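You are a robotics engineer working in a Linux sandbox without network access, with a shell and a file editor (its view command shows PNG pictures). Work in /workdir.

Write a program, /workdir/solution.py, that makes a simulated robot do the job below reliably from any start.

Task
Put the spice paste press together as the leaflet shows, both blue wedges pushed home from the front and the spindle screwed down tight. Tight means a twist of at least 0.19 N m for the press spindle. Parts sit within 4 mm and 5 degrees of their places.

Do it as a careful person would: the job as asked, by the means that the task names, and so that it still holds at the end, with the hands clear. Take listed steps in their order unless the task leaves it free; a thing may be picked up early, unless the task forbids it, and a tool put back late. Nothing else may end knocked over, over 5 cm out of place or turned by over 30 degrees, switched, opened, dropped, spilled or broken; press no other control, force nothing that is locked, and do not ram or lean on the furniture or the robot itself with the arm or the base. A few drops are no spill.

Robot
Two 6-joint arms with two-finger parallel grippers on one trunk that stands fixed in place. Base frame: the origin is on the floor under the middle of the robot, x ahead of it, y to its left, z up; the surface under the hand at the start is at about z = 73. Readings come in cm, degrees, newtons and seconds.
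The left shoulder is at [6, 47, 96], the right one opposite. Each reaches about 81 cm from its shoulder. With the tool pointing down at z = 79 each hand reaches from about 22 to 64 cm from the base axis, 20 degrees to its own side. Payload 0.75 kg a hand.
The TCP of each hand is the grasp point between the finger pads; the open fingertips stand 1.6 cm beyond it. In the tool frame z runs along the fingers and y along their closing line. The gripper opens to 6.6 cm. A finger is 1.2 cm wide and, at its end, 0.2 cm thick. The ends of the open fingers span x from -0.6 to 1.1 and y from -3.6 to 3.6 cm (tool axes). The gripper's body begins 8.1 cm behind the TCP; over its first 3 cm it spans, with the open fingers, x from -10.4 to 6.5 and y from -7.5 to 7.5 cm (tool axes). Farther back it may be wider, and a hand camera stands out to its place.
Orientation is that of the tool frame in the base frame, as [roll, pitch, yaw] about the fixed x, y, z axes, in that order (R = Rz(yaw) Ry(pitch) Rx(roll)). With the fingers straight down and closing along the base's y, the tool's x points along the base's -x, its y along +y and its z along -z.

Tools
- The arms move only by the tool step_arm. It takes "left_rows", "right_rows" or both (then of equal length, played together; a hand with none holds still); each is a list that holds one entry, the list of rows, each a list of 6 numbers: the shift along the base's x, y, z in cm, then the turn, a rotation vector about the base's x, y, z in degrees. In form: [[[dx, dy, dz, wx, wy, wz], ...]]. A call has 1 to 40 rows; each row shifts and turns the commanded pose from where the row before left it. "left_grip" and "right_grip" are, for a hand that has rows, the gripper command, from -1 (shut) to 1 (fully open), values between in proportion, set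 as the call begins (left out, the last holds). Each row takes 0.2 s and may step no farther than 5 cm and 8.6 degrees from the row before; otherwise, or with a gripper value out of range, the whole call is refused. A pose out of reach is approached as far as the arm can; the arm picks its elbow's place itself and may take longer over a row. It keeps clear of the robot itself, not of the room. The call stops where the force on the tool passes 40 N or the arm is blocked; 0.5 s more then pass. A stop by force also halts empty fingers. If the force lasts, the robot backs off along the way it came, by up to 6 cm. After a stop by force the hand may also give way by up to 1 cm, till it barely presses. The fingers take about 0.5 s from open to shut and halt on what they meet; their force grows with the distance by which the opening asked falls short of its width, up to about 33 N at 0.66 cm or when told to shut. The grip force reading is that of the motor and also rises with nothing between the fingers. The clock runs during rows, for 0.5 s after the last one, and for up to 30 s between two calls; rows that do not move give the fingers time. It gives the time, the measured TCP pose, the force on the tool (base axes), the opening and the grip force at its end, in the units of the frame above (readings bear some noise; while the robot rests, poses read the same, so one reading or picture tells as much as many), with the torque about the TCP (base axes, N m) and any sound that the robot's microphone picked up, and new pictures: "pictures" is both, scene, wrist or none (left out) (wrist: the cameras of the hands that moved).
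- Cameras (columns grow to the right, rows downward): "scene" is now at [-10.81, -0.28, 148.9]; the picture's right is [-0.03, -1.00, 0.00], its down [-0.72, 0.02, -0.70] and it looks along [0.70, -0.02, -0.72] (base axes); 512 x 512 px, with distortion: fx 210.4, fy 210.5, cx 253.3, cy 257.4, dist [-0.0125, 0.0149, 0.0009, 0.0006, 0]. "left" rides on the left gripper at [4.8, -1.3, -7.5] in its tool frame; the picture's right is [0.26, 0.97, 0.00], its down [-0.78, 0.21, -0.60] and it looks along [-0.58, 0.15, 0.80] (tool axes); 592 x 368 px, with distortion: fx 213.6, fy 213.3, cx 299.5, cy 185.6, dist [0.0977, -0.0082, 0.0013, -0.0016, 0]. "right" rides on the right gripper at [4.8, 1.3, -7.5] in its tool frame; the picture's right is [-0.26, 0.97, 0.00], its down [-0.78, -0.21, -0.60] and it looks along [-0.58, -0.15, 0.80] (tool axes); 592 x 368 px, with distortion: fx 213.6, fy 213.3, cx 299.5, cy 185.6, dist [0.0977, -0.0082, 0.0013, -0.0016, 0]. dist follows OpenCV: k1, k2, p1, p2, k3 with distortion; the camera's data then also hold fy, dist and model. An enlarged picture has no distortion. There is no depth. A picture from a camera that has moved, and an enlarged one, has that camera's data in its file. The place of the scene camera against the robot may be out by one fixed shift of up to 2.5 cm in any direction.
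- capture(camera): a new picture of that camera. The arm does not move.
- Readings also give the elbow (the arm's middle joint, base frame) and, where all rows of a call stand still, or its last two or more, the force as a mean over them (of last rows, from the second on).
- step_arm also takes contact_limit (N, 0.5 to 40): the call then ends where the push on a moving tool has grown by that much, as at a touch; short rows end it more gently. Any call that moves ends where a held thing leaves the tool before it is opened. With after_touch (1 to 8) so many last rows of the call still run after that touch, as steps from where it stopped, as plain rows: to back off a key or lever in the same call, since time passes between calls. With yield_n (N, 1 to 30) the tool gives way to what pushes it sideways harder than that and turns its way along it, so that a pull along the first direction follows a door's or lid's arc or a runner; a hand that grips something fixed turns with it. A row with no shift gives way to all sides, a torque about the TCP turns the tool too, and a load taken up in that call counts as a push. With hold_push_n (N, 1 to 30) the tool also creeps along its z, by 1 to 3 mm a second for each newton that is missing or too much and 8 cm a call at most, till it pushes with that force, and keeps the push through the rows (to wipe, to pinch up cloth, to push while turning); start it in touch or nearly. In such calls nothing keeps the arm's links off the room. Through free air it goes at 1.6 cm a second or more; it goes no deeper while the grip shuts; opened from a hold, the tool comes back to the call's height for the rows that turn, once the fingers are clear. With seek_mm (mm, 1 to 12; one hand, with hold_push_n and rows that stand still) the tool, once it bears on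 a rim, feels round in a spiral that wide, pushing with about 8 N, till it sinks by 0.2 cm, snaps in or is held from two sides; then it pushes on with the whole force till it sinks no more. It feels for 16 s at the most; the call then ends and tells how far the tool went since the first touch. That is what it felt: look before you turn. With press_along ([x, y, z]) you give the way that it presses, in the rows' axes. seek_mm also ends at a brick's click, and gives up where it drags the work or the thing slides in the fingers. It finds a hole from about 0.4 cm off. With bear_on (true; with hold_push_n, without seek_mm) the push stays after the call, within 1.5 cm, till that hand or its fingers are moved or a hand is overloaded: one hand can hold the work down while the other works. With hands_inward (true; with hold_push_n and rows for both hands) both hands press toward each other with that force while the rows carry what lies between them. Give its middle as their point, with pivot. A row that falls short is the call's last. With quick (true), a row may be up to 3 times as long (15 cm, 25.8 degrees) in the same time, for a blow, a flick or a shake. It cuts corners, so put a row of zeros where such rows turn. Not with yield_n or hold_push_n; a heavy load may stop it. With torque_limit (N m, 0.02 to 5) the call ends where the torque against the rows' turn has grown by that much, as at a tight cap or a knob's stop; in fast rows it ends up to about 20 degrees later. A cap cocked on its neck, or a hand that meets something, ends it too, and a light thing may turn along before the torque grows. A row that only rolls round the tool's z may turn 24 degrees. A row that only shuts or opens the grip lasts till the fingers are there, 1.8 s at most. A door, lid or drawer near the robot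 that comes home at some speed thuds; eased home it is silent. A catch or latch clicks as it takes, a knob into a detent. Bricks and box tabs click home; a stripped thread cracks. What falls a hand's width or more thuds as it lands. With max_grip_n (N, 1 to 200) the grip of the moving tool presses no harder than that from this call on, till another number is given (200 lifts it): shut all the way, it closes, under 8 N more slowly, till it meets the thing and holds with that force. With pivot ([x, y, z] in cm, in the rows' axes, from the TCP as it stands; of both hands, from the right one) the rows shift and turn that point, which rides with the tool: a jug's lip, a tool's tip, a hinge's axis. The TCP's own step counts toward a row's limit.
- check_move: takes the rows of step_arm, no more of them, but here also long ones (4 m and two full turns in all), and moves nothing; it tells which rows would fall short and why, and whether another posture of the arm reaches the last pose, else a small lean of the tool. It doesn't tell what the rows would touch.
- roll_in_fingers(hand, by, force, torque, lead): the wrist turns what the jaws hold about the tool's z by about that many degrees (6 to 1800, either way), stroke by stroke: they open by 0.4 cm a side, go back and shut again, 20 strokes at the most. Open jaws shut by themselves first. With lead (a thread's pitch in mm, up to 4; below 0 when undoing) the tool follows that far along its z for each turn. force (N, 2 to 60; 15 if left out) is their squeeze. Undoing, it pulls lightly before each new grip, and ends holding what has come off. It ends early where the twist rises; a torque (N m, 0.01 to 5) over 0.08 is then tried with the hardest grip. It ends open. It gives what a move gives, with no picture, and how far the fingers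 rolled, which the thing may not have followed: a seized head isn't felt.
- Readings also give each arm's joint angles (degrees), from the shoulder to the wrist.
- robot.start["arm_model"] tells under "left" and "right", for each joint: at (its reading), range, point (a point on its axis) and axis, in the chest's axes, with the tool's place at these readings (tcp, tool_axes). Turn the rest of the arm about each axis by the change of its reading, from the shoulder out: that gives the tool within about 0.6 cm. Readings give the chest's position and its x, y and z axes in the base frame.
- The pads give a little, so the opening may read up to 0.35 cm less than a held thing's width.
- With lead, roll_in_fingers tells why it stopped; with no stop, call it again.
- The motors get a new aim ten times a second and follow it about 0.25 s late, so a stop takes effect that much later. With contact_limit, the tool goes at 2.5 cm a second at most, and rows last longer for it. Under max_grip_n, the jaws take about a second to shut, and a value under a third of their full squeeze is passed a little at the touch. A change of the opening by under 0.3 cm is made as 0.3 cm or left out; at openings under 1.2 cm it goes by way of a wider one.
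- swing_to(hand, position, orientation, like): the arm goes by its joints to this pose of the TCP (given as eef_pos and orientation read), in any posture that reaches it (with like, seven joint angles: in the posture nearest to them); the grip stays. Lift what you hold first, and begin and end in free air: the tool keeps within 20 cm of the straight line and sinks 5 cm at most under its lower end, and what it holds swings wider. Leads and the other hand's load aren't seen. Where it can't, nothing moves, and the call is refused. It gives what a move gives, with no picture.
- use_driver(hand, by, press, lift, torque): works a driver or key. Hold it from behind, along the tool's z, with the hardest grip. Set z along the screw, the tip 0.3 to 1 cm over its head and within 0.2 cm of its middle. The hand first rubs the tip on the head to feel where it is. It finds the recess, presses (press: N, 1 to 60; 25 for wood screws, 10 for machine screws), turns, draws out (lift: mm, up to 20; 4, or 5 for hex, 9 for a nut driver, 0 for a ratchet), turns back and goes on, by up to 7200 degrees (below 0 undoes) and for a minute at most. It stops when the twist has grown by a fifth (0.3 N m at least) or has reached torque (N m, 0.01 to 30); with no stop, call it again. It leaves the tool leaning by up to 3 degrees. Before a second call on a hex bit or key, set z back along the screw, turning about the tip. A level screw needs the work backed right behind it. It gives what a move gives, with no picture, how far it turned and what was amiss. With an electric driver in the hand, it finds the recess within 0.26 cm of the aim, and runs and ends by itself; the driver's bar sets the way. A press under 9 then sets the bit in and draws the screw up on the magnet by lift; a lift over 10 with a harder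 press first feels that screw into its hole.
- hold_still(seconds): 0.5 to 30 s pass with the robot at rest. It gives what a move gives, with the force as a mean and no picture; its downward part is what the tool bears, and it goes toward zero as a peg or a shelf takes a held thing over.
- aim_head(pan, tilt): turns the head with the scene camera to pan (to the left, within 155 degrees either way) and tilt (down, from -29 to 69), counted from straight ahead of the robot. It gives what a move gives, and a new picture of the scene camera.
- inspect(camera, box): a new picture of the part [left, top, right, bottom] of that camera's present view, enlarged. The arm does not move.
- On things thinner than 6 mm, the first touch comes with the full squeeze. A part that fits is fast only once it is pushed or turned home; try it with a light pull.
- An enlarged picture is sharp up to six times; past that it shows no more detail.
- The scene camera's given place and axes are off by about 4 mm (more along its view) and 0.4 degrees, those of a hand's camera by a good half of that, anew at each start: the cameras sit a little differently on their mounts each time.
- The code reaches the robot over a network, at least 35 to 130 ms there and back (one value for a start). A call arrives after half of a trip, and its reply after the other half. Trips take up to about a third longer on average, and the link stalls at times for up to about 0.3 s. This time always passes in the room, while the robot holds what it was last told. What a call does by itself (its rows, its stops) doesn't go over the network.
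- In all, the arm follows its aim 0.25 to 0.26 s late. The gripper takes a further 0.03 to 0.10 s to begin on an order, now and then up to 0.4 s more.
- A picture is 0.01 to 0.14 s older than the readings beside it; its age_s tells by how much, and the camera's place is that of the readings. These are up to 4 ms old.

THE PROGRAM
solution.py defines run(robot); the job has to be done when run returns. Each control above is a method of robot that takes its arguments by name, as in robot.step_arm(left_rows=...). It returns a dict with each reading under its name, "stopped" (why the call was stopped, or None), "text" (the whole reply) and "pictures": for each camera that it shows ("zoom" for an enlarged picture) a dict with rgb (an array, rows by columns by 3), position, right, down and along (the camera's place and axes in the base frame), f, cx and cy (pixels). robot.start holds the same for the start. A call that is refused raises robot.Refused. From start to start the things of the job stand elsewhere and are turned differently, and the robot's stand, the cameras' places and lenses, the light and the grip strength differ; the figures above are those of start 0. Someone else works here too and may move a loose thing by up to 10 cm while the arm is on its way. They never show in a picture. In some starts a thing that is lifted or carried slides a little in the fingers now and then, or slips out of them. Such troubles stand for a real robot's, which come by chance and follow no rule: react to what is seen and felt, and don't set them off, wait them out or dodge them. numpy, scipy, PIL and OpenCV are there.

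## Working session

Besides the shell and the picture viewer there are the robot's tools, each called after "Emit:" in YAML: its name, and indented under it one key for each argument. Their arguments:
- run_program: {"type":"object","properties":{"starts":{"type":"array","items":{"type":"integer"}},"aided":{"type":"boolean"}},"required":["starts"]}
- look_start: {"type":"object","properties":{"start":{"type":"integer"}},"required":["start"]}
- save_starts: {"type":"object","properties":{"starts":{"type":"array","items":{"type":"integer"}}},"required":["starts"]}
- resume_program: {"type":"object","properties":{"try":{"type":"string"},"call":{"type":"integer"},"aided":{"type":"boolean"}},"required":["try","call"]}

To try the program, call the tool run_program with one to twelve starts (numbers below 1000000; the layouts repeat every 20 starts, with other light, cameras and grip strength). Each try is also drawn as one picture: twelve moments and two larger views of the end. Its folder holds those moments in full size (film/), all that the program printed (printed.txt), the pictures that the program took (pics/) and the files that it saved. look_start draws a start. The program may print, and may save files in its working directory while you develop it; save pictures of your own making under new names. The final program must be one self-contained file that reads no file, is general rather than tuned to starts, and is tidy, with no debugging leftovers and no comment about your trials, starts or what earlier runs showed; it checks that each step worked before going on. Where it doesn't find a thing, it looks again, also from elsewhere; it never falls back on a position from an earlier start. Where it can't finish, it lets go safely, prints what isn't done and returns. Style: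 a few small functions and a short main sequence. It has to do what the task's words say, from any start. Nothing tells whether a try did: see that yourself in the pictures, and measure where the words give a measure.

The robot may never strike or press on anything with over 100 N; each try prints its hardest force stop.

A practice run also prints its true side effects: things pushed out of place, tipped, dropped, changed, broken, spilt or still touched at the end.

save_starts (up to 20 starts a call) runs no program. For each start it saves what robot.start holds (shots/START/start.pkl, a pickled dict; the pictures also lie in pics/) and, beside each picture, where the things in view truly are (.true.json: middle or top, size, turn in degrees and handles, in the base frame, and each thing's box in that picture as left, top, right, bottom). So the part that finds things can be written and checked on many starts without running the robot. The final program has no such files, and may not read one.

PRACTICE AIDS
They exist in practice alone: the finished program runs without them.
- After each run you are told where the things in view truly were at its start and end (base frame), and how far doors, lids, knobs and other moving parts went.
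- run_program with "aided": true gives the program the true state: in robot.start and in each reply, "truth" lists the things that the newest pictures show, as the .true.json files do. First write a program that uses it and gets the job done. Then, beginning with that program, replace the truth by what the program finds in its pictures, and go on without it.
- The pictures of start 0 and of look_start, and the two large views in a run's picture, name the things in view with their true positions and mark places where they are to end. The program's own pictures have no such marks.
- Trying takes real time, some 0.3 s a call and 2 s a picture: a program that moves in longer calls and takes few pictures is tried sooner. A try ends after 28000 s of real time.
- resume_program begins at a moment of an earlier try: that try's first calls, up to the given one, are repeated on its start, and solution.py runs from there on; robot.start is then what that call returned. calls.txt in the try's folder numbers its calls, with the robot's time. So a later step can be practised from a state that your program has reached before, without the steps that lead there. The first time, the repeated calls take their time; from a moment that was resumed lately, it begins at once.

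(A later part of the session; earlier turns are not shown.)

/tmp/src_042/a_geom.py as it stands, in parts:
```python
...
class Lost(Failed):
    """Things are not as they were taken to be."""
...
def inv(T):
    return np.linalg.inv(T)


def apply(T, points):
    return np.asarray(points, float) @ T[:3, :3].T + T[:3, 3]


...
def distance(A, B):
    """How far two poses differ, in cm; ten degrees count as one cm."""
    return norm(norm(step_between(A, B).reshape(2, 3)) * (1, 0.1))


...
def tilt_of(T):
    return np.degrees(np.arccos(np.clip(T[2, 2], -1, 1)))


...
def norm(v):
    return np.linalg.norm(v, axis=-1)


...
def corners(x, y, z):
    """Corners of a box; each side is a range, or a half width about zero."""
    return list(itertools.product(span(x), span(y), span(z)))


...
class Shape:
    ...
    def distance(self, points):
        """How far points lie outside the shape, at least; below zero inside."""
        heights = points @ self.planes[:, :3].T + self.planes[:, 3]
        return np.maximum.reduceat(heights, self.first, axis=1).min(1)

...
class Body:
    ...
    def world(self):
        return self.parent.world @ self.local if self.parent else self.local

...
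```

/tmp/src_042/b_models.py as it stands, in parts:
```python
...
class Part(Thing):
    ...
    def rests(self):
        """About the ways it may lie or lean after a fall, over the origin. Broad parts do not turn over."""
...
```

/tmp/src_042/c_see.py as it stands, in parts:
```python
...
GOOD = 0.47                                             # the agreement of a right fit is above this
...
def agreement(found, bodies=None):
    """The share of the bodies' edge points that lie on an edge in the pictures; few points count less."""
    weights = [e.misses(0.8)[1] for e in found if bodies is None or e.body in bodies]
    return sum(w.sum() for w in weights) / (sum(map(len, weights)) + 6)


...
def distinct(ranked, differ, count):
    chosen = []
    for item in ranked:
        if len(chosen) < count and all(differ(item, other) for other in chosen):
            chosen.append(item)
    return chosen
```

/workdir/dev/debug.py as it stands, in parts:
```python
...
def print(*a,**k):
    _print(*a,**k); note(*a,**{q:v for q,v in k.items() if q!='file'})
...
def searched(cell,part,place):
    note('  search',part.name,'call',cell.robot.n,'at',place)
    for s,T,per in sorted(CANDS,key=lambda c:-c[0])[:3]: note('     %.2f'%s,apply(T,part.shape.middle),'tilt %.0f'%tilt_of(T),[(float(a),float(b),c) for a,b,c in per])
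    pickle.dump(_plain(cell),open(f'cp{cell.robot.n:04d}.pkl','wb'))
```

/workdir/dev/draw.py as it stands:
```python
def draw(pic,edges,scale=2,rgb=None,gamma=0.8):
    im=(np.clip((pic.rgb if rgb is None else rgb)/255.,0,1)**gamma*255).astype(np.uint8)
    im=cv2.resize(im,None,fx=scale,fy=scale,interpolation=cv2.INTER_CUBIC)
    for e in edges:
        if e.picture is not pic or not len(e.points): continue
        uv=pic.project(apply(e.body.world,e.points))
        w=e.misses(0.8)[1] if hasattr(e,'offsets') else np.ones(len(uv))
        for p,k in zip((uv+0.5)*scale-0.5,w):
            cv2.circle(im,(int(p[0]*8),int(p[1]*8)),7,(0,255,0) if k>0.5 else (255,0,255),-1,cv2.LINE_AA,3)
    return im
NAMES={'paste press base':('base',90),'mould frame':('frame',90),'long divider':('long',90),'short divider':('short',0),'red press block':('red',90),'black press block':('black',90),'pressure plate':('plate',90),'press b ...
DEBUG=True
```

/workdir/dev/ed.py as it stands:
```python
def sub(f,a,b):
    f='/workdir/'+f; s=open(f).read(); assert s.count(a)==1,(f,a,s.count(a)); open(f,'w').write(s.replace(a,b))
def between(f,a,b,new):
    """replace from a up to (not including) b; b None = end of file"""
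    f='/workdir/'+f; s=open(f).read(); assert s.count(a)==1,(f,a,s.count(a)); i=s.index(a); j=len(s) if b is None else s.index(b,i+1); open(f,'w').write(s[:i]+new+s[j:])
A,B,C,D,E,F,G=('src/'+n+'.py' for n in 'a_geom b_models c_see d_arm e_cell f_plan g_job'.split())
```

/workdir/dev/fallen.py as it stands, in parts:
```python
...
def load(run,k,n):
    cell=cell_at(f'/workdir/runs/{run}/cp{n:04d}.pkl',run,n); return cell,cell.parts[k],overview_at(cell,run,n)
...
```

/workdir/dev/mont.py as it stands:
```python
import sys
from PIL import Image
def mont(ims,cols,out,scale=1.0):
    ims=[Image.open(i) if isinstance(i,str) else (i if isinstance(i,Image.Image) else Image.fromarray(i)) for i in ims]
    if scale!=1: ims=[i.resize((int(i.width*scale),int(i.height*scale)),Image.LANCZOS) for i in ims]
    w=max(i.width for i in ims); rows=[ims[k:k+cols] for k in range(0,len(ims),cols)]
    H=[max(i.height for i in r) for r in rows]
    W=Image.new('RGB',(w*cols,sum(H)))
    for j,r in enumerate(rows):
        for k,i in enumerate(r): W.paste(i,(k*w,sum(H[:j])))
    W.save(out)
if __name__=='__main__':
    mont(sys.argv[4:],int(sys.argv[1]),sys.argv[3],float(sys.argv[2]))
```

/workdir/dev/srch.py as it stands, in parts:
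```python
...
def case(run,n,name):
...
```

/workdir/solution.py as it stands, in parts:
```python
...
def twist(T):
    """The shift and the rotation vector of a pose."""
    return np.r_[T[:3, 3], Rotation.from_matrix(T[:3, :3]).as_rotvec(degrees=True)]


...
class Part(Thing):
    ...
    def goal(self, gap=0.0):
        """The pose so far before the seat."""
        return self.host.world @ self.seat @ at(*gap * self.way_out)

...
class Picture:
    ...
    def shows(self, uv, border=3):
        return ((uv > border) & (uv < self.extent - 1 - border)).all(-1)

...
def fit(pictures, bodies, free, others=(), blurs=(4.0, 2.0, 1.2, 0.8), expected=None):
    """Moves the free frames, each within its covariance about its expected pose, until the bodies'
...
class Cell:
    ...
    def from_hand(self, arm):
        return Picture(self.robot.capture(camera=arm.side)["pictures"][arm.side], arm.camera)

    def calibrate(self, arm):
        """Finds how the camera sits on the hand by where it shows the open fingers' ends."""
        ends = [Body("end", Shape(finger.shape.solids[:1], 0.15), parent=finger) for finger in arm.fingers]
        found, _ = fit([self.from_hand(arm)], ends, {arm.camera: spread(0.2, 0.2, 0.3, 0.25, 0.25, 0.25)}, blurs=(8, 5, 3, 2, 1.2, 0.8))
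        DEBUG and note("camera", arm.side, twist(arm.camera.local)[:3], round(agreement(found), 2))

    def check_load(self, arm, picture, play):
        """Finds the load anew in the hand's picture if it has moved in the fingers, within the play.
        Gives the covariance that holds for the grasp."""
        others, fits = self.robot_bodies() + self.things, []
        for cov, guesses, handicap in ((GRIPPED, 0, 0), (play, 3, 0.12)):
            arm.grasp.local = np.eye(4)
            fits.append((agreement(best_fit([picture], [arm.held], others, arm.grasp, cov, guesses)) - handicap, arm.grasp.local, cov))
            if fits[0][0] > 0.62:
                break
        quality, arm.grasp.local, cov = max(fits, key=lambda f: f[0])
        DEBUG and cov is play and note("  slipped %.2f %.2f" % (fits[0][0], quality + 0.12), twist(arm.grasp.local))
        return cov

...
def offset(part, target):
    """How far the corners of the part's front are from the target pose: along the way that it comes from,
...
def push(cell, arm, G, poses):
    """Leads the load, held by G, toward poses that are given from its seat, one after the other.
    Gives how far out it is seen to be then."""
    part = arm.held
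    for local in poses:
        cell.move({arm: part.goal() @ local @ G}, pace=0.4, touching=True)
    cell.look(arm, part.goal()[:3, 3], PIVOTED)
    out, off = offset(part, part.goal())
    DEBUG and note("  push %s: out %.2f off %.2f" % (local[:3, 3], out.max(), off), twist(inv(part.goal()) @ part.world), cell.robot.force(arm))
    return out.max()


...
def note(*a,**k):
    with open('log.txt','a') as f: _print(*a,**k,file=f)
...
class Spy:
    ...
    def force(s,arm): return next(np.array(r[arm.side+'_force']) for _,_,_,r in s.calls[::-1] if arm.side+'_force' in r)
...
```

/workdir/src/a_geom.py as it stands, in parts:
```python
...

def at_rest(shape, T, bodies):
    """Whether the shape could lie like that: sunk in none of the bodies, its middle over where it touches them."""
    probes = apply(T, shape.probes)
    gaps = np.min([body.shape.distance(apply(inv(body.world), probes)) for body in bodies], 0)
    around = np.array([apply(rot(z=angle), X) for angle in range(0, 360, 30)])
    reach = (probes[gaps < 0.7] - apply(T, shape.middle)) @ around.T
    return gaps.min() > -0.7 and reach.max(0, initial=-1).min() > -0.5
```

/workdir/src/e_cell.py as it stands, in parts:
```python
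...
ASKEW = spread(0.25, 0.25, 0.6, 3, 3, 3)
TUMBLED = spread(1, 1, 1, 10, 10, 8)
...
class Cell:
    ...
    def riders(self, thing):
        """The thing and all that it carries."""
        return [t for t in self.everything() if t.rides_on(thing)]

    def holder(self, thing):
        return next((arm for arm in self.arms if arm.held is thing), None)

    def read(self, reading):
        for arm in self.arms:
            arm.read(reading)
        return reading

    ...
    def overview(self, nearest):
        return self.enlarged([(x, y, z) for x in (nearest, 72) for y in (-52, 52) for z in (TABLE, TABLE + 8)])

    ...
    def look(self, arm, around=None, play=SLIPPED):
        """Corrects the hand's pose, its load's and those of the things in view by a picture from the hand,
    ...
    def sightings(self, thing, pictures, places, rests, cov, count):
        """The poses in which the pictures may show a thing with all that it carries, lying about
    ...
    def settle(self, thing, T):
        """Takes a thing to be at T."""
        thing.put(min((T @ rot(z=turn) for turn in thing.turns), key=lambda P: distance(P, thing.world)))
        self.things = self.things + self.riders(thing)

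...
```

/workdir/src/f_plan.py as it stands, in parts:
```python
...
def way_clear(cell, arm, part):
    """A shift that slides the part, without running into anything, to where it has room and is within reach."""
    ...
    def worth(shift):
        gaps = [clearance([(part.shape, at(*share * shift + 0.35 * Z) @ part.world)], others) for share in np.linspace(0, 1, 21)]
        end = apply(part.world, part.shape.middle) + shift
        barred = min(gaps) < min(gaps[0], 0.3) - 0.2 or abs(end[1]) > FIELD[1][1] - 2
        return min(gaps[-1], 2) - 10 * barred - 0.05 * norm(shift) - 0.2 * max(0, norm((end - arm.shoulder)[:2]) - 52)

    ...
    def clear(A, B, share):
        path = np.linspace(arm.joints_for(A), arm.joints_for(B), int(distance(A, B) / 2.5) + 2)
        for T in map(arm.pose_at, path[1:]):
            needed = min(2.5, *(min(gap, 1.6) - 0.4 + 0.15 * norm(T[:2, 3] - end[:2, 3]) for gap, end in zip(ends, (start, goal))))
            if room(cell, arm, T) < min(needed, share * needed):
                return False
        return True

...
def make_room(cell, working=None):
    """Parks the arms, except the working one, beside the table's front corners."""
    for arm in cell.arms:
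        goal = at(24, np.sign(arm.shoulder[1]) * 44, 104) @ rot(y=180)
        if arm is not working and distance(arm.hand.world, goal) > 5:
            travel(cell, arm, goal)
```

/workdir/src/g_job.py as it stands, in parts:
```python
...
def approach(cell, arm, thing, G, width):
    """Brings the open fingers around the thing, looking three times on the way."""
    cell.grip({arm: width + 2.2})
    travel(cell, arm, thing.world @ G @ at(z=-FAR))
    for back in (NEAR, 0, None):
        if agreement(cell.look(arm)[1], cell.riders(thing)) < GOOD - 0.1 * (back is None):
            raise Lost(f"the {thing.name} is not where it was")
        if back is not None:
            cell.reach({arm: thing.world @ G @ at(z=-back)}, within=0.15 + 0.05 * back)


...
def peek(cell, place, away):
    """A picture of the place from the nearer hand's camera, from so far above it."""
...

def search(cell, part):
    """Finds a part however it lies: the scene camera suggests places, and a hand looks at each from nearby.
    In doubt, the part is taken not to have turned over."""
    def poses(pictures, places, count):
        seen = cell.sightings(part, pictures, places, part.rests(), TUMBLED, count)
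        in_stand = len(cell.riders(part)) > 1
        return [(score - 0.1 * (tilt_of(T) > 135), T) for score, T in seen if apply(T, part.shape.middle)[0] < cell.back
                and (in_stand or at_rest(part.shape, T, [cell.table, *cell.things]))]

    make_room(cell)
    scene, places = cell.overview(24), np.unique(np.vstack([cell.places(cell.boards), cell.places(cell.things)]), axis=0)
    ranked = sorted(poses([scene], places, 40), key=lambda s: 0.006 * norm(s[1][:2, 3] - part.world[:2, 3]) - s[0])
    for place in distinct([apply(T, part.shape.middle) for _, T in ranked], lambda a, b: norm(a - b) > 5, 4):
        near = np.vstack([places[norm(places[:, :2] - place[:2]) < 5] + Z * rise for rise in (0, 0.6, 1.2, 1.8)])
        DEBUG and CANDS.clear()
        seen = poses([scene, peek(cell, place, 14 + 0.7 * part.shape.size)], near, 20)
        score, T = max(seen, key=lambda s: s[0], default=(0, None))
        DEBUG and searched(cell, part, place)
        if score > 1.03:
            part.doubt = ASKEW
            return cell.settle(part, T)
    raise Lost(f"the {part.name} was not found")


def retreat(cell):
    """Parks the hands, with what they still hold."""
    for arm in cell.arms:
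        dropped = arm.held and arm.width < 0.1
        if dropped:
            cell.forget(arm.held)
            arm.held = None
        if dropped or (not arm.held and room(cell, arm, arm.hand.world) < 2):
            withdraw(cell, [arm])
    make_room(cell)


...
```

```bash
cd /workdir; cat src/c_see.py
```

```text
# ---------------------------------------------------------------- pictures and edge fitting

# Logarithms of red to green, blue to green and brightness, each against the table top's.
COLOURS = {"oak": [(0.37, -0.2, -0.1)], "pine": [(0.3, -0.19, 0.1)], "mahogany": [(0.48, -0.12, -0.73)],
           "black": [(0.2, 0.05, -1.1)], "red": [(0.89, -0.17, -0.77)], "blue": [(-0.14, 0.51, -0.28)],
           "steel": [(0.24, -0.01, -0.25), (0.31, -0.12, -0.3), (0.14, 0.11, 0.15)]}
GOOD = 0.47                                             # the agreement of a right fit is above this


def camera_pose(data):
    T = at(*data["position"])
    T[:3, :3] = Rotation.from_matrix(np.c_[data["right"], data["down"], data["along"]]).as_matrix()
    return T


def stitched(tiles):
    """One picture out of several enlargements from the same camera pose."""
    f = min(t["f"] for t in tiles)
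    centres = np.array([(t["cx"], t["cy"]) for t in tiles]) * [[f / t["f"]] for t in tiles]
    sizes = np.array([t["rgb"].shape[1::-1] for t in tiles]) * [[f / t["f"]] for t in tiles]
    centre = centres.max(0)
    size = (centre - centres + sizes).max(0).astype(int)
    rgb = np.zeros((size[1], size[0], 3), np.uint8)
    for t, own in zip(tiles, centres):
        cv2.warpAffine(t["rgb"], np.c_[np.eye(2) * f / t["f"], centre - own], size.tolist(), rgb,
                       borderMode=cv2.BORDER_TRANSPARENT)
    return {**tiles[0], "rgb": rgb, "f": f, "cx": centre[0], "cy": centre[1]}


def edge_strength(slope, brightness):
    return np.clip((slope / (brightness + 40) - 0.04) / 0.16, 0, 1)


def widened(image, reach):
    disc = cv2.getStructuringElement(cv2.MORPH_ELLIPSE, (2 * reach + 1,) * 2)
    return cv2.GaussianBlur(cv2.dilate(image, disc), (0, 0), 0.5 * reach)


class Picture:
    """A picture and the camera (a Body) that took it."""

    def __init__(self, data, camera):
        self.camera = camera
        self.rgb = cv2.GaussianBlur(data["rgb"].astype(np.float32), (0, 0), 0.7)
        self.focus = np.array([data["f"], data.get("fy", data["f"])])
        self.centre = np.array([data["cx"], data["cy"]])
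        self.dist = data.get("dist", np.zeros(5))
        self.extent = np.array(self.rgb.shape[1::-1])

    def pixels(self, points):
        """Pixels of points that are given in the camera's frame."""
        xy = points[..., :2] / np.maximum(points[..., 2:], 0.5)
        if np.any(self.dist):
            k1, k2, p1, p2, _ = self.dist
            x, y, r2 = xy[..., 0], xy[..., 1], np.minimum((xy ** 2).sum(-1), 4)
            radial = 1 + k1 * r2 + k2 * r2 ** 2
            xy = np.stack([x * radial + 2 * p1 * x * y + p2 * (r2 + 2 * x * x),
                           y * radial + 2 * p2 * x * y + p1 * (r2 + 2 * y * y)], -1)
        return xy * self.focus + self.centre

    def project(self, points):
        return self.pixels(apply(inv(self.camera.world), points))

    def shows(self, uv, border=3):
        return ((uv > border) & (uv < self.extent - 1 - border)).all(-1)

    def colours(self, uv):
        flat = uv.reshape(len(uv), -1, 2).astype(np.float32)
        found = cv2.remap(self.rgb, flat, None, cv2.INTER_LINEAR, borderMode=cv2.BORDER_REPLICATE)
        return found.reshape(*uv.shape[:-1], 3)

    def sample(self, image, uv, *layer):
        u, v = np.moveaxis(np.clip(uv + 0.5, 0, self.extent - 1).astype(np.int32), -1, 0)
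        return image[(*layer, v, u)]

    def colour_map(self, name, table_colour):
        """How well each pixel fits the named colour, from 0 to 1."""
        r, g, b = np.moveaxis(np.log((self.rgb + 12) / (np.float32(table_colour) + 12)), 2, 0)
        tints = np.stack([r - g, b - g, (r + g + b) / 3], -1)
        gap = np.min([norm((tints - tint) / (0.09, 0.08, 0.45)) for tint in COLOURS[name]], 0)
        fits = np.exp(-0.5 * gap ** 2).astype(np.float32)
        return cv2.GaussianBlur(cv2.morphologyEx(fits, cv2.MORPH_OPEN, np.ones((4, 4))), (0, 0), 2)

    def edge_maps(self, reach, known=()):
        """For each of six directions, how clear an edge across it lies within reach of each pixel.
        The known edges are left out."""
        gx, gy = (cv2.Sobel(self.rgb, -1, *order, scale=0.25) for order in ((1, 0), (0, 1)))
        slopes = np.float32([norm(np.cos(a) * gx + np.sin(a) * gy) for a in np.arange(6) * np.pi / 6])
        steepest = slopes.max(0) + 1e-6
        strength = edge_strength(steepest, self.rgb.mean(2))
        for uv in (uv for edges in known for uv in edges.uv):
            cv2.circle(strength, np.round(uv).astype(int).tolist(), 3, 0, -1)
        maps = np.array([widened(strength * (slope / steepest) ** 6, reach) for slope in slopes])
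        return maps - 0.6 * maps.mean(0)

    def rate(self, maps, uv, normals, colour=None, outline=None):
        """How well each row of edge points lies on the edge maps, with the colour inside its outline
        and not outside. Rare directions count more."""
        direction = np.round(np.arctan2(normals[:, 1], normals[:, 0]) * 6 / np.pi).astype(int) % 6
        weight = np.bincount(direction)[direction] ** -0.5
        score = self.sample(maps, uv, direction)
        if colour is not None:
            beside = np.float32(6 * normals)
            score = 0.6 * score + outline * (self.sample(colour, uv - beside) - 0.7 * self.sample(colour, uv + beside))
        return (score * self.shows(uv)) @ weight / weight.sum()


class Edges:
    """The edge points of a body that a picture should show, and the edges found beside them."""

    def __init__(self, picture, body, others=(), spacing=4.0, border=3):
        self.picture, self.body = picture, body
        shape, to_camera = body.shape, inv(picture.camera.world) @ body.world
        eye = inv(to_camera)[:3, 3]
        view = unit(eye - shape.points)
        facing = np.stack([(view * shape.n1).sum(1), (view * shape.n2).sum(1)])
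        outline = (facing.prod(0) < 0) & ~shape.hollow
        sharp = ((shape.n1 * shape.n2).sum(1) < 0.85) & (shape.radius < 0.13)
        crease = sharp & np.where(shape.hollow, facing.max(0) > 0.1, facing.min(0) > 0.05)
        seen = apply(to_camera, shape.points)
        index = np.flatnonzero((outline | crease) & (seen[:, 2] > 3) & picture.shows(picture.pixels(seen), border))
        probes = apply(body.world, shape.points[index] + 0.05 * view[index])
        for other in {body, *others} - {picture.camera.parent} if len(index) else ():
            back = inv(other.world)
            margin = -0.02 if other is body else other.margin
            shown = ~other.shape.hides(apply(back, picture.camera.world[:3, 3]), apply(back, probes), margin)
            index, probes = index[shown], probes[shown]
        inward = -(shape.n1 + shape.n2)[index]
        out = unit(np.cross(shape.along[index], view[index]))
        out *= np.where((out * inward).sum(1) > 0, -1, 1)[:, None]
        depth = inward / (1 + (shape.n1 * shape.n2).sum(1))[index, None]
        rounding = np.where(outline[index, None], depth + out, 0) * shape.radius[index, None]
        points = shape.points[index] + rounding
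        uv, ahead, outside = (picture.pixels(apply(to_camera, points + d))
                              for d in (0, 0.01 * shape.along[index], 0.01 * out))
        normal = unit(ahead - uv) @ [[0, 1], [-1, 0]]
        normal *= np.sign((normal * (outside - uv)).sum(1))[:, None]
        keep = np.unique(np.c_[uv // spacing, shape.source[index, :3]], axis=0, return_index=True)[1]
        keep = keep[norm(ahead - uv)[keep] > 0.002 * picture.focus[0] / seen[index[keep], 2]]
        self.index, self.points, self.uv, self.normal = index[keep], points[keep], uv[keep], normal[keep]
        self.bounds = outline[self.index] & (shape.colour[self.index] == shape.solids[0].colour)

    def search(self, width):
        """Finds the colour edges along each point's normal, with their strengths."""
        s = np.arange(-int(width) - 3, int(width) + 4.0)
        tangent = self.normal @ [[0, 1], [-1, 0]]
        line = self.uv[:, None] + s[:, None] * self.normal[:, None]
        profile = sum(self.picture.colours(line + k * tangent[:, None]) for k in (-2, -1, 0, 1, 2)) / 5
        slope = norm(profile[:, 2:] - profile[:, :-2])
        before, here, after = slope[:, :-2], slope[:, 1:-1], slope[:, 2:]
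        peak = (here > before) & (here >= after) & self.picture.shows(line[:, 2:-2], 1)
        self.offsets = s[2:-2] + np.where(peak, 0.5 * (after - before) / (2 * here - before - after + 1e-6), 0)
        self.strength = peak * edge_strength(here, profile[:, 2:-2].mean(2))

    def misses(self, blur):
        """How far the found edges lie from the points now, in pixels, and how much each counts."""
        uv = self.picture.project(apply(self.body.world, self.points))
        gap = self.offsets - ((uv - self.uv) * self.normal).sum(1)[:, None]
        weight = self.strength * np.exp(-0.5 * (gap / blur) ** 2)
        total = weight.sum(1) + 1e-9
        return (weight * gap).sum(1) / total, total / (total + 0.15)

    def slopes(self, frames):
        """How the points move along their normals for each cm and degree of each frame's own twist."""
        world = apply(self.body.world, self.points)
        uv = self.picture.project(world)
        grad = np.stack([((self.picture.project(world + 0.01 * axis) - uv) * self.normal).sum(1) / 0.01
                         for axis in np.eye(3)], 1)
        columns = np.zeros((len(world), len(frames), 6))
        for k, frame in enumerate(frames):
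            sign = self.body.rides_on(frame) - self.picture.camera.rides_on(frame)
            if sign:
                own = sign * grad @ frame.world[:3, :3]
                columns[:, k] = np.c_[own, np.radians(np.cross(apply(inv(frame.world), world), own))]
        return columns.reshape(len(world), -1)


def fit(pictures, bodies, free, others=(), blurs=(4.0, 2.0, 1.2, 0.8), expected=None):
    """Moves the free frames, each within its covariance about its expected pose, until the bodies'
    edges lie on those in the pictures. Gives the edges and the covariances that remain."""
    expected = {frame: frame.local for frame in free} | (expected or {})
    prior = block_diag(*(np.linalg.inv(cov) for cov in free.values()))
    for blur in blurs:
        found = [Edges(p, b, [*bodies, *others]) for p in pictures for b in bodies]
        found = [e for e in found if len(e.points)]
        for e in found:
            e.search(3 * blur)
            e.jacobian = e.slopes(free)
        for _ in range(5):
            A = prior
            b = -prior @ np.concatenate([twist(inv(expected[frame]) @ frame.local) for frame in free])
            for e in found:
                miss, weight = e.misses(blur)
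                weighted = e.jacobian.T * weight / (1.5 * blur) ** 2
                A, b = A + weighted @ e.jacobian, b + weighted @ miss
            for frame, change in zip(free, np.linalg.solve(A, b).reshape(-1, 6)):
                frame.local = frame.local @ pose(change[:3], change[3:])
    cov = np.linalg.inv(A)
    return found, {frame: cov[6 * k:6 * k + 6, 6 * k:6 * k + 6] for k, frame in enumerate(free)}


def agreement(found, bodies=None):
    """The share of the bodies' edge points that lie on an edge in the pictures; few points count less."""
    weights = [e.misses(0.8)[1] for e in found if bodies is None or e.body in bodies]
    return sum(w.sum() for w in weights) / (sum(map(len, weights)) + 6)


def plausible(found, bodies=None):
    """Whether the pictures agree with the bodies' poses, as far as they show enough to tell."""
    count = sum(len(e.points) for e in found if bodies is None or e.body in bodies)
    return agreement(found, bodies) + 14 / (count + 1) > GOOD


def likely_twists(picture, bodies, others, frame, cov, count):
    """Searches the frame's covariance for the twists that lay the bodies best on the picture's edges."""
    found = [Edges(picture, b, [*bodies, *others], spacing=7) for b in bodies]
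    points = np.vstack([apply(inv(frame.world) @ e.body.world, e.points) for e in found])
    if len(points) < 10:
        return np.zeros((1, 6))
    few = slice(None, None, len(points) // 200 + 1)
    points, normals = points[few], np.vstack([e.normal for e in found])[few]
    sign = -1 if picture.camera.rides_on(frame) else 1
    random, twists = np.random.default_rng(0), np.zeros((1, 6))
    for scale, reach in ((1.3, 9), (0.3, 4)):
        twists = np.vstack([twists, np.resize(twists, (3000, 6)) + scale * random.multivariate_normal(np.zeros(6), cov, 3000)])
        moved = points + sign * (twists[:, None, :3] + np.cross(np.radians(twists[:, None, 3:]), points))
        score = picture.rate(picture.edge_maps(reach), picture.project(apply(frame.world, moved)), normals)
        twists = twists[np.argsort(0.003 * (twists @ np.linalg.inv(cov) * twists).sum(1) - score)[:40]]
    return distinct(twists, lambda a, b: norm(a[:3] - b[:3]) + 0.2 * norm(a[3:] - b[3:]) > 0.8, count)


def best_fit(pictures, bodies, others, frame, cov, guesses=3):
    """Moves one frame, from wherever in its covariance it may be, to where the bodies fit best.
    Gives the edges."""
    expected, results = frame.local, []
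    for change in likely_twists(pictures[0], bodies, others, frame, cov, guesses) if guesses else [np.zeros(6)]:
        frame.local = expected @ pose(change[:3], change[3:])
        found, _ = fit(pictures, bodies, {frame: cov}, others, (3, 1.5, 0.9), {frame: expected})
        results.append((agreement(found), frame.local, found))
    _, frame.local, found = max(results, key=lambda r: r[0])
    return found


def likely_poses(clues, shape, attitudes, places, count):
    """The poses, out of the attitudes at the places, that lay the shape best on the clues:
    pictures, each with its edge maps and its colour map."""
    def rate(attitude, near, picture, maps, colour):
        e = Edges(picture, Body("trial", shape, at(*near.mean(0)) @ attitude), border=-np.inf)
        if len(e.points) < 10:
            return np.zeros(len(near))
        few, to_camera = slice(None, None, len(e.points) // 70 + 1), inv(picture.camera.world)
        seen = np.float32(apply(to_camera @ attitude, e.points[few])) + np.float32(near @ to_camera[:3, :3].T)[:, None]
        return picture.rate(maps, picture.pixels(seen), e.normal[few], colour, e.bounds[few])

    rated, tiles = [], np.unique((places[:, :2] - places[:, :2].min(0)) // 36, axis=0, return_inverse=True)[1].ravel()
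    for tile, attitude in itertools.product(set(tiles), attitudes):
        near = places[tiles == tile]
        score = sum(rate(attitude, near, *clue) for clue in clues)
        rated += [(score[i], near[i], attitude) for i in np.argsort(-score)[:10]]
    poses = [at(*place) @ attitude for _, place, attitude in sorted(rated, key=lambda r: -r[0])[:2000]]
    return distinct(poses, lambda A, B: norm(apply(A, shape.corners) - apply(B, shape.corners)).max() > 1.1, count)


def distinct(ranked, differ, count):
    chosen = []
    for item in ranked:
        if len(chosen) < count and all(differ(item, other) for other in chosen):
            chosen.append(item)
    return chosen
```

```bash
cd /workdir; python3 -c "
import cv2,numpy as np
ims=[cv2.resize(cv2.imread(f'runs/043_start14/look{n:04d}.jpg'),(592,368),interpolation=cv2.INTER_AREA) for n in (186,189,193,195)]
cv2.imwrite('/tmp/a.jpg',np.vstack([np.hstack(ims[:2]),np.hstack(ims[2:])]))"; cat dev/srch.py
```

```text
# offline replay of a search's second stage: cell, scene picture and hand picture at the call of a 'search' log line
exec(open('/workdir/dev/fallen.py').read().split("if __name__")[0])
KEY={'mould frame':[0],'long divider':[1],'short divider':[2],'red block':[3,4],'black block':[5,6],'pressure plate':[7],'beam':[8],'wedge':[9,10],'spindle':[11]}
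def case(run,n,name):
    cell=cell_at(f'/workdir/runs/{run}/cp{n:04d}.pkl',run,n)
    part=[cell.parts[k] for k in KEY[name] if cell.parts[k] not in cell.things]
    if not part:
        part=[cell.parts[KEY[name][0]]]; cell.forget(part[0])
    calls=[l.split() for l in open(f'/workdir/runs/{run}/calls.txt')]
    side='left' if 'left' in ' '.join([c for c in calls if int(c[0])==n][0]) else 'right'
    side=[a['camera'] for k,nm,a,r in pickle.load(open(f'/workdir/runs/{run}/calls.pkl','rb'))[0] if k==n][0]
    arm=cell.arms[side=='right']
    return cell,part[0],overview_at(cell,run,n),Picture(pic_of(run,n,side),Body('camera',local=arm.camera.world))
def crop(pic,found,point,half,scale):
    u,v=pic.project(np.array(point,float)); im=draw(pic,found,scale)[:,:,::-1]; im=cv2.copyMakeBorder(im,400,400,400,400,0)
    u,v=int(u*scale)+400,int(v*scale)+400
    return im[v-half[1]:v+half[1],u-half[0]:u+half[0]]
```

View /tmp/a.jpg

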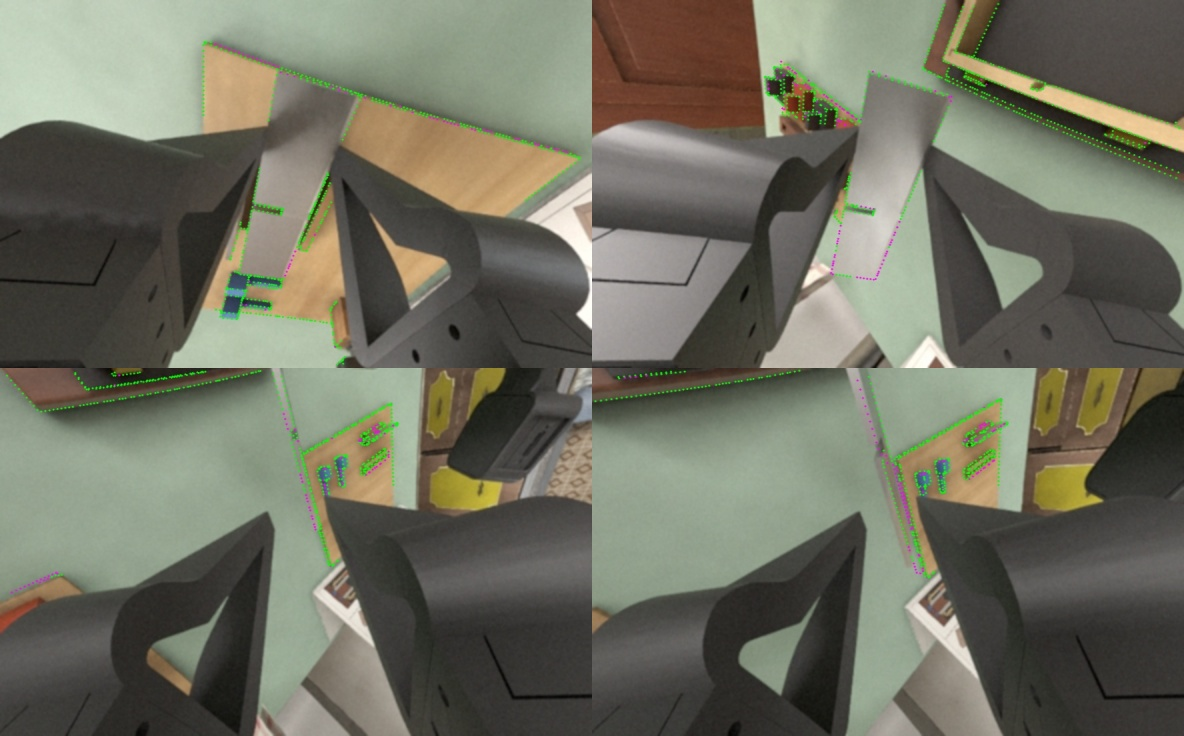

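```bash
cd /workdir; cat > /tmp/v.py <<'E'
import pickle,glob,re,numpy as np,collections
NM={'mould frame':'mould frame','long divider':'long divider','short divider':'short divider','red block':'red press block','black block':'black press block','pressure plate':'pressure plate','beam':'press beam','wedge':'locking wedge','spindle':'press spindle'}
res=collections.defaultdict(list)
for run in sorted(glob.glob('runs/04[1-3]_*')):
    try: calls=pickle.load(open(run+'/calls.pkl','rb'))[0]
    except Exception: continue
    L=open(run+'/log.txt').read().split('\n')
    for i,l in enumerate(L):
        m=re.match(r'\s*search (.*) call (\d+) at',l)
        m2=m and re.match(r'\s+(\d\.\d\d) \[(.*?)\] tilt (\d+)',L[i+1])
        if not m2: continue
        n=int(m[2]); p=np.array(m2[2].split(),float); ts=[]
        for k,nm,a,r in calls:
            if n-22<=k<=n and r.get('truth'):
                tr=r['truth']; tr=tr['things'] if isinstance(tr,dict) else tr
                ts+=[t['centre'] for t in tr if t['name']==NM[m[1]]]
        d=min([np.linalg.norm(np.array(t)-p) for t in ts],default=-1)
        res[m[1],'?' if d<0 else 'ok' if d<2.5 else 'BAD'].append(float(m2[1]))
for k in sorted(res): print(k,sorted(res[k]))
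E
python3 /tmp/v.py
```

```text
('beam', 'ok') [1.38, 1.41, 1.41]
('black block', 'ok') [1.24, 1.25, 1.28, 1.33, 1.35, 1.35, 1.37, 1.38, 1.39, 1.4, 1.45]
('long divider', 'BAD') [0.75, 0.88, 0.93, 0.96, 0.96, 1.05, 1.11, 1.12, 1.12, 1.14, 1.16, 1.19, 1.22, 1.28, 1.31, 1.38]
('long divider', 'ok') [1.31, 1.31, 1.32, 1.33, 1.35, 1.35, 1.35, 1.37, 1.37, 1.39, 1.39, 1.39, 1.4, 1.4, 1.4, 1.41, 1.41, 1.41, 1.42, 1.42, 1.42, 1.42, 1.42, 1.43, 1.43, 1.43, 1.43, 1.43, 1.43, 1.43, 1.43, 1.43, 1.44, 1.46, 1.46, 1.47, 1.47, 1.47, 1.47, 1.48, 1.5, 1.5]
('mould frame', 'ok') [1.24, 1.25, 1.25, 1.28, 1.35, 1.37]
('pressure plate', 'ok') [1.28, 1.29, 1.31, 1.35, 1.39, 1.43]
('red block', 'BAD') [1.4, 1.51]
('red block', 'ok') [1.28, 1.34, 1.35, 1.35, 1.36, 1.36, 1.36, 1.37, 1.37, 1.38, 1.4, 1.4, 1.42, 1.55]
('short divider', 'BAD') [0.73, 0.74, 0.75, 0.86, 0.87, 0.89, 0.93, 0.94, 0.95, 0.95, 0.98, 0.98, 0.99, 1.0, 1.03, 1.03, 1.04, 1.09, 1.1, 1.13, 1.14, 1.2]
('short divider', 'ok') [0.99, 1.01, 1.02, 1.08, 1.09, 1.16, 1.22, 1.24, 1.24, 1.25, 1.34, 1.37, 1.37, 1.37, 1.37, 1.38, 1.39, 1.39, 1.39, 1.4, 1.4, 1.4, 1.41, 1.42, 1.43, 1.43, 1.44, 1.45, 1.47, 1.48, 1.48, 1.49, 1.54, 1.54, 1.54, 1.56, 1.58]
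('spindle', 'BAD') [0.9, 0.9, 0.9, 0.92, 0.92, 0.92, 0.94, 0.94, 0.94, 0.95]
('spindle', 'ok') [1.08, 1.17, 1.18, 1.18, 1.19, 1.26, 1.3, 1.3, 1.33, 1.34, 1.34, 1.38, 1.4, 1.4, 1.41, 1.41, 1.41, 1.42, 1.43, 1.43, 1.44, 1.44]
('wedge', 'ok') [1.28, 1.32, 1.32, 1.33, 1.34, 1.34, 1.37, 1.38, 1.39, 1.39, 1.41, 1.42, 1.42, 1.42, 1.42, 1.42, 1.42, 1.43, 1.43, 1.43, 1.43, 1.44, 1.44, 1.44, 1.44, 1.45, 1.46]
```

```bash
cd /workdir; cat > /tmp/e.py <<'E'
exec(open('/workdir/dev/ed.py').read())
sub(A,'''def at_rest(shape, T, bodies):''','''def gaps_to(points, bodies):
    """How far, up to 3 cm, each point lies from the nearest of the bodies."""
    return np.min([np.full(len(points), 3), *(body.shape.distance(apply(inv(body.world), points)) for body in bodies)], 0)


def at_rest(shape, T, bodies):''')
sub(A,'gaps = np.min([body.shape.distance(apply(inv(body.world), probes)) for body in bodies], 0)','gaps = gaps_to(probes, bodies)')
sub(F,'''        return min(gaps[-1], 2) - 10 * barred - 0.05 * norm(shift) - 0.2 * max(0, norm((end - arm.shoulder)[:2]) - 52)''',
'''        around = gaps_to(apply(part.world, part.shape.probes) + shift, others).mean()
        return around - 10 * barred - 0.05 * norm(shift) - 0.2 * max(0, norm((end - arm.shoulder)[:2]) - 52)''')
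sub(G,'''        if agreement(cell.look(arm)[1], cell.riders(thing)) < GOOD - 0.1 * (back is None):''',
'''        if agreement(cell.look(arm)[1], cell.riders(thing)) < GOOD - 0.1 * (back is None) and not cell.holder(thing):''')
between(G,'def search(cell, part):','def retreat','''def search(cell, part):
    """Finds a part however it lies: the scene camera suggests places, and a hand looks at each from nearby.
    In doubt, the part is taken not to have turned over."""
    def possible(T):
        inner = apply(T, [solid.corners.mean(0) for solid in part.shape.solids])
        if inner[0, 0] > cell.back or gaps_to(inner, [other for other in cell.parts if other in cell.things]).min() < 0:
            return False
        return len(cell.riders(part)) > 1 or at_rest(part.shape, T, [cell.table, *cell.things])

    def poses(pictures, places, count):
        seen = cell.sightings(part, pictures, places, part.rests(), TUMBLED, count)
        return [(score - 0.1 * (tilt_of(T) > 135), T) for score, T in seen if possible(T)]

    make_room(cell)
    scene, places = cell.overview(24), np.unique(np.vstack([cell.places(cell.boards), cell.places(cell.things)]), axis=0)
    ranked = sorted(poses([scene], places, 40), key=lambda s: 0.006 * norm(s[1][:2, 3] - part.world[:2, 3]) - s[0])
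    score, best = 1.03, None
    for place in distinct([apply(T, part.shape.middle) for _, T in ranked], lambda a, b: norm(a - b) > 5, 4):
        near = np.vstack([places[norm(places[:, :2] - place[:2]) < 5] + Z * rise for rise in (0, 0.6, 1.2, 1.8)])
        DEBUG and CANDS.clear()
        seen = poses([scene, peek(cell, place, 14 + 0.7 * part.shape.size)], near, 20)
        score, best = max([(score, best), *seen], key=lambda s: s[0])
        DEBUG and searched(cell, part, place)
        if score > 1.22:
            break
    if best is None:
        raise Lost(f"the {part.name} was not found")
    part.doubt = ASKEW
    cell.settle(part, best)


''')
E
python3 /tmp/e.py; cat dev/lib.py; cat > /tmp/v.py <<'E'
exec(open('/workdir/dev/srch.py').read())
for run,n,name,T in (('043_start14',117,'long divider',None),('043_start13',None,'long divider',None),('042_start10',363,'short divider',None),('043_start12',None,'short divider',None)):
    if n is None: n=int([l for l in open(f'/workdir/runs/{run}/log.txt') if 'search '+name in l][0].split('call')[1].split()[0])
    cell,part,scene,hand=case(run,n,name)
    l=[l for l in open(f'/workdir/runs/{run}/log.txt').read().split(f'search {name} call {n}')[1].split('\n')][1]
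    p=np.array(l.split('[')[1].split(']')[0].split(),float)
    places=cell.places(cell.boards); near=np.vstack([places[norm(places[:, :2] - p[:2]) < 2] + Z * rise for rise in (0, 0.6)])
    s,T=cell.sightings(part,[scene,hand],near,part.rests(),TUMBLED,6)[0]; cell.settle(part,T)
    print(run,round(s,2),apply(T,part.shape.middle),tilt_of(T).round(),'shift',way_clear(cell,cell.arms[0],part))
cell,part,scene,hand=case('043_start16',475,'short divider')
p=np.array([33.27,0.41,77.9]); places=np.unique(np.vstack([cell.places(cell.boards), cell.places(cell.things)]), axis=0); near=np.vstack([places[norm(places[:, :2] - p[:2]) < 5] + Z * rise for rise in (0, 0.6,1.2,1.8)])
for s,T in cell.sightings(part,[scene,hand],near,part.rests(),TUMBLED,20)[:5]:
    print(round(s,2),gaps_to(apply(T,[x.corners.mean(0) for x in part.shape.solids]),[o for o in cell.parts if o in cell.things]))
E
python3 /tmp/v.py
```

```text
import sys,pickle,json,time,glob,os
sys.path.insert(0,'/workdir/dev')
for f in sorted(glob.glob('/workdir/src/*.py')): exec(compile(open(f).read(),f,'exec'))
from mont import mont
np.set_printoptions(precision=2,suppress=True,linewidth=170)
exec(open('/workdir/dev/draw.py').read())
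043_start14 1.43 [57.63 36.6  73.97] 89.0 shift [ 0.21 10.    0.  ]
043_start13 1.42 [51.67 33.59 74.65] 111.0 shift [-0.02 10.    0.  ]
042_start10 1.37 [51.29 43.74 73.99] 91.0 shift [-0.14 -4.    0.  ]
043_start12 1.37 [50.28 36.61 74.61] 113.0 shift [-0.01 10.    0.  ]
1.08 [-0.03 -0.2  -0.2 ]
1.06 [0.03 0.02 0.12]
1.03 [-0.19 -0.02 -0.17]
1.0 [-0.12 -0.11 -0.19]
0.95 [0.11 0.13 0.25]
```

```bash
cd /workdir; cat dev/build.py; python3 dev/build.py; python3 -m pyflakes solution.py 2>&1 | head; grep -n -i "debug\|note(\|start [0-9]\|trial run\|CANDS\|MISSES" solution.py; python3 - <<'E'
import ast,collections
src=open('/workdir/solution.py').read(); t=ast.parse(src)
names=collections.Counter(n.id for n in ast.walk(t) if isinstance(n,ast.Name) and isinstance(n.ctx,ast.Load))+collections.Counter(n.attr for n in ast.walk(t) if isinstance(n,ast.Attribute) and isinstance(n.ctx,ast.Load))
for n in ast.walk(t):
    if isinstance(n,(ast.FunctionDef,ast.ClassDef)) and not names[n.name] and not n.name.startswith('__'): print('unused def',n.name)
    if isinstance(n,ast.Name) and isinstance(n.ctx,ast.Store) and not names[n.id] and n.id!='_': print('unused var',n.id,n.lineno)
    if isinstance(n,ast.Attribute) and isinstance(n.ctx,ast.Store) and not names[n.attr]: print('unused attr',n.attr,n.lineno)
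for f in ast.walk(t):
    if isinstance(f,ast.FunctionDef):
        loads={n.id for n in ast.walk(f) if isinstance(n,ast.Name) and isinstance(n.ctx,ast.Load)}
        for n in ast.walk(f):
            if isinstance(n,ast.Name) and isinstance(n.ctx,ast.Store) and n.id not in loads and n.id!='_': print('unused local',f.name,n.id,n.lineno)
        for a in f.args.args:
            if a.arg not in loads and a.arg!='self': print('unused arg',f.name,a.arg)
print(max(map(len,src.split('\n'))),len(src.split('\n')))
E
head -12 solution.py; cat dev/dryall.sh
```

```text
import glob,sys,re
src=''.join(open(f).read() for f in sorted(glob.glob('/workdir/src/*.py')))
if len(sys.argv)>1:
    src+='\n\n'+open('/workdir/dev/draw.py').read()+open('/workdir/dev/debug.py').read()+open(sys.argv[1]).read()
else:
    src=re.sub(r'^ *DEBUG and .*\n','',src,flags=re.M)
open('/workdir/solution.py','w').write(src); compile(src,'s','exec'); print(len(src.split('\n')),'lines')
1852 lines
python3.13: No module named pyflakes
581:    def misses(self, blur):
619:                miss, weight = e.misses(blur)
630:    weights = [e.misses(0.8)[1] for e in found if bodies is None or e.body in bodies]
unused def run
unused var quality 1001
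unused local push off 1562
unused arg lead_in held_at
unused arg lead_in held_at
unused local calibrate found 990
unused local check_load quality 1001
145 1852
import itertools
from contextlib import suppress
from functools import cache

import cv2
import numpy as np
from scipy.linalg import block_diag
from scipy.spatial import ConvexHull
from scipy.spatial.transform import Rotation


class Failed(Exception):
cd /workdir; mkdir -p /tmp/pl; (for r in 035_start2{0,1,2,3,4,5,6,7,8,9} 036_start3{0,1,2,3,4,5,6,7,8,9}; do echo $r; done) | xargs -P2 -I{} sh -c 'OMP_NUM_THREADS=1 python3 dev/dry.py {} > /tmp/pl/{}.txt 2>&1'; for f in /tmp/pl/03[56]*; do echo $(basename $f) $(tail -n +2 $f | cut -c1-330); done
```

```bash
cd /workdir; cat > /tmp/e.py <<'E'
exec(open('/workdir/dev/ed.py').read())
sub(E,'        found, _ = fit([self.from_hand(arm)], ends,','        fit([self.from_hand(arm)], ends,')
sub(E,'''note("camera", arm.side, twist(arm.camera.local)[:3], round(agreement(found), 2))''','''note("camera", arm.side, twist(arm.camera.local)[:3])''')
sub(E,'quality, arm.grasp.local, cov = max(fits','_, arm.grasp.local, cov = max(fits')
sub(E,'(fits[0][0], quality + 0.12)','(fits[0][0], fits[-1][0] + 0.12)')
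sub(G,'''    out, off = offset(part, part.goal())
    DEBUG and note("  push %s: out %.2f off %.2f" % (local[:3, 3], out.max(), off), twist(inv(part.goal()) @ part.world), cell.robot.force(arm))
    return out.max()''','''    DEBUG and note("  push %s: out %.2f off %.2f" % (local[:3, 3], offset(part, part.goal())[0].max(), offset(part, part.goal())[1]), twist(inv(part.goal()) @ part.world), cell.robot.force(arm))
    return offset(part, part.goal())[0].max()''')
sub(A,'import itertools\n','''"""Puts the spice paste press together as its leaflet shows.

The parts are found by fitting their shapes to the edges in the pictures. The same fit tells where a
hand and its load truly are, so each grip and each insertion is steered by sight and checked afterwards.
The main sequence is run(), at the end.
"""

import itertools
''')
E
python3 /tmp/e.py; python3 dev/build.py; awk 'length>130' solution.py; cp -r src /tmp/src_044; cp solution.py /tmp/solution_044.py; (bash dev/dryall.sh > /tmp/dry.txt 2>&1 &)
```

```text
1858 lines
                reading = self.read(self.robot.step_arm(**{arm.side + "_rows": [own[first:first + 40]] for arm, own in rows.items()}, **options))
        if self.step({arm: [STILL] * (count - len(own)) + own + [STILL] for arm, own in rows.items()}, **options) and not touching:
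            fits.append((agreement(best_fit([picture], [arm.held], others, arm.grasp, cov, guesses)) - handicap, arm.grasp.local, cov))
                scores = [agreement([e]) + e.picture.rate(clues[e.picture][1], e.uv, e.normal, clues[e.picture][2], e.bounds) for e in found]
    return max((apply(rot(z=yaw_of(part.world) + angle), length * X) for length in (4, 7, 10) for angle in range(0, 360, 30)), key=worth)
            needed = min(2.5, *(min(gap, 1.6) - 0.4 + 0.15 * norm(T[:2, 3] - end[:2, 3]) for gap, end in zip(ends, (start, goal))))
        return choose_grip(cell, base, firm, [arm], [[base.world, end]]) or choose_grip(cell, base, holds, [arm], [[base.world, end]])
```

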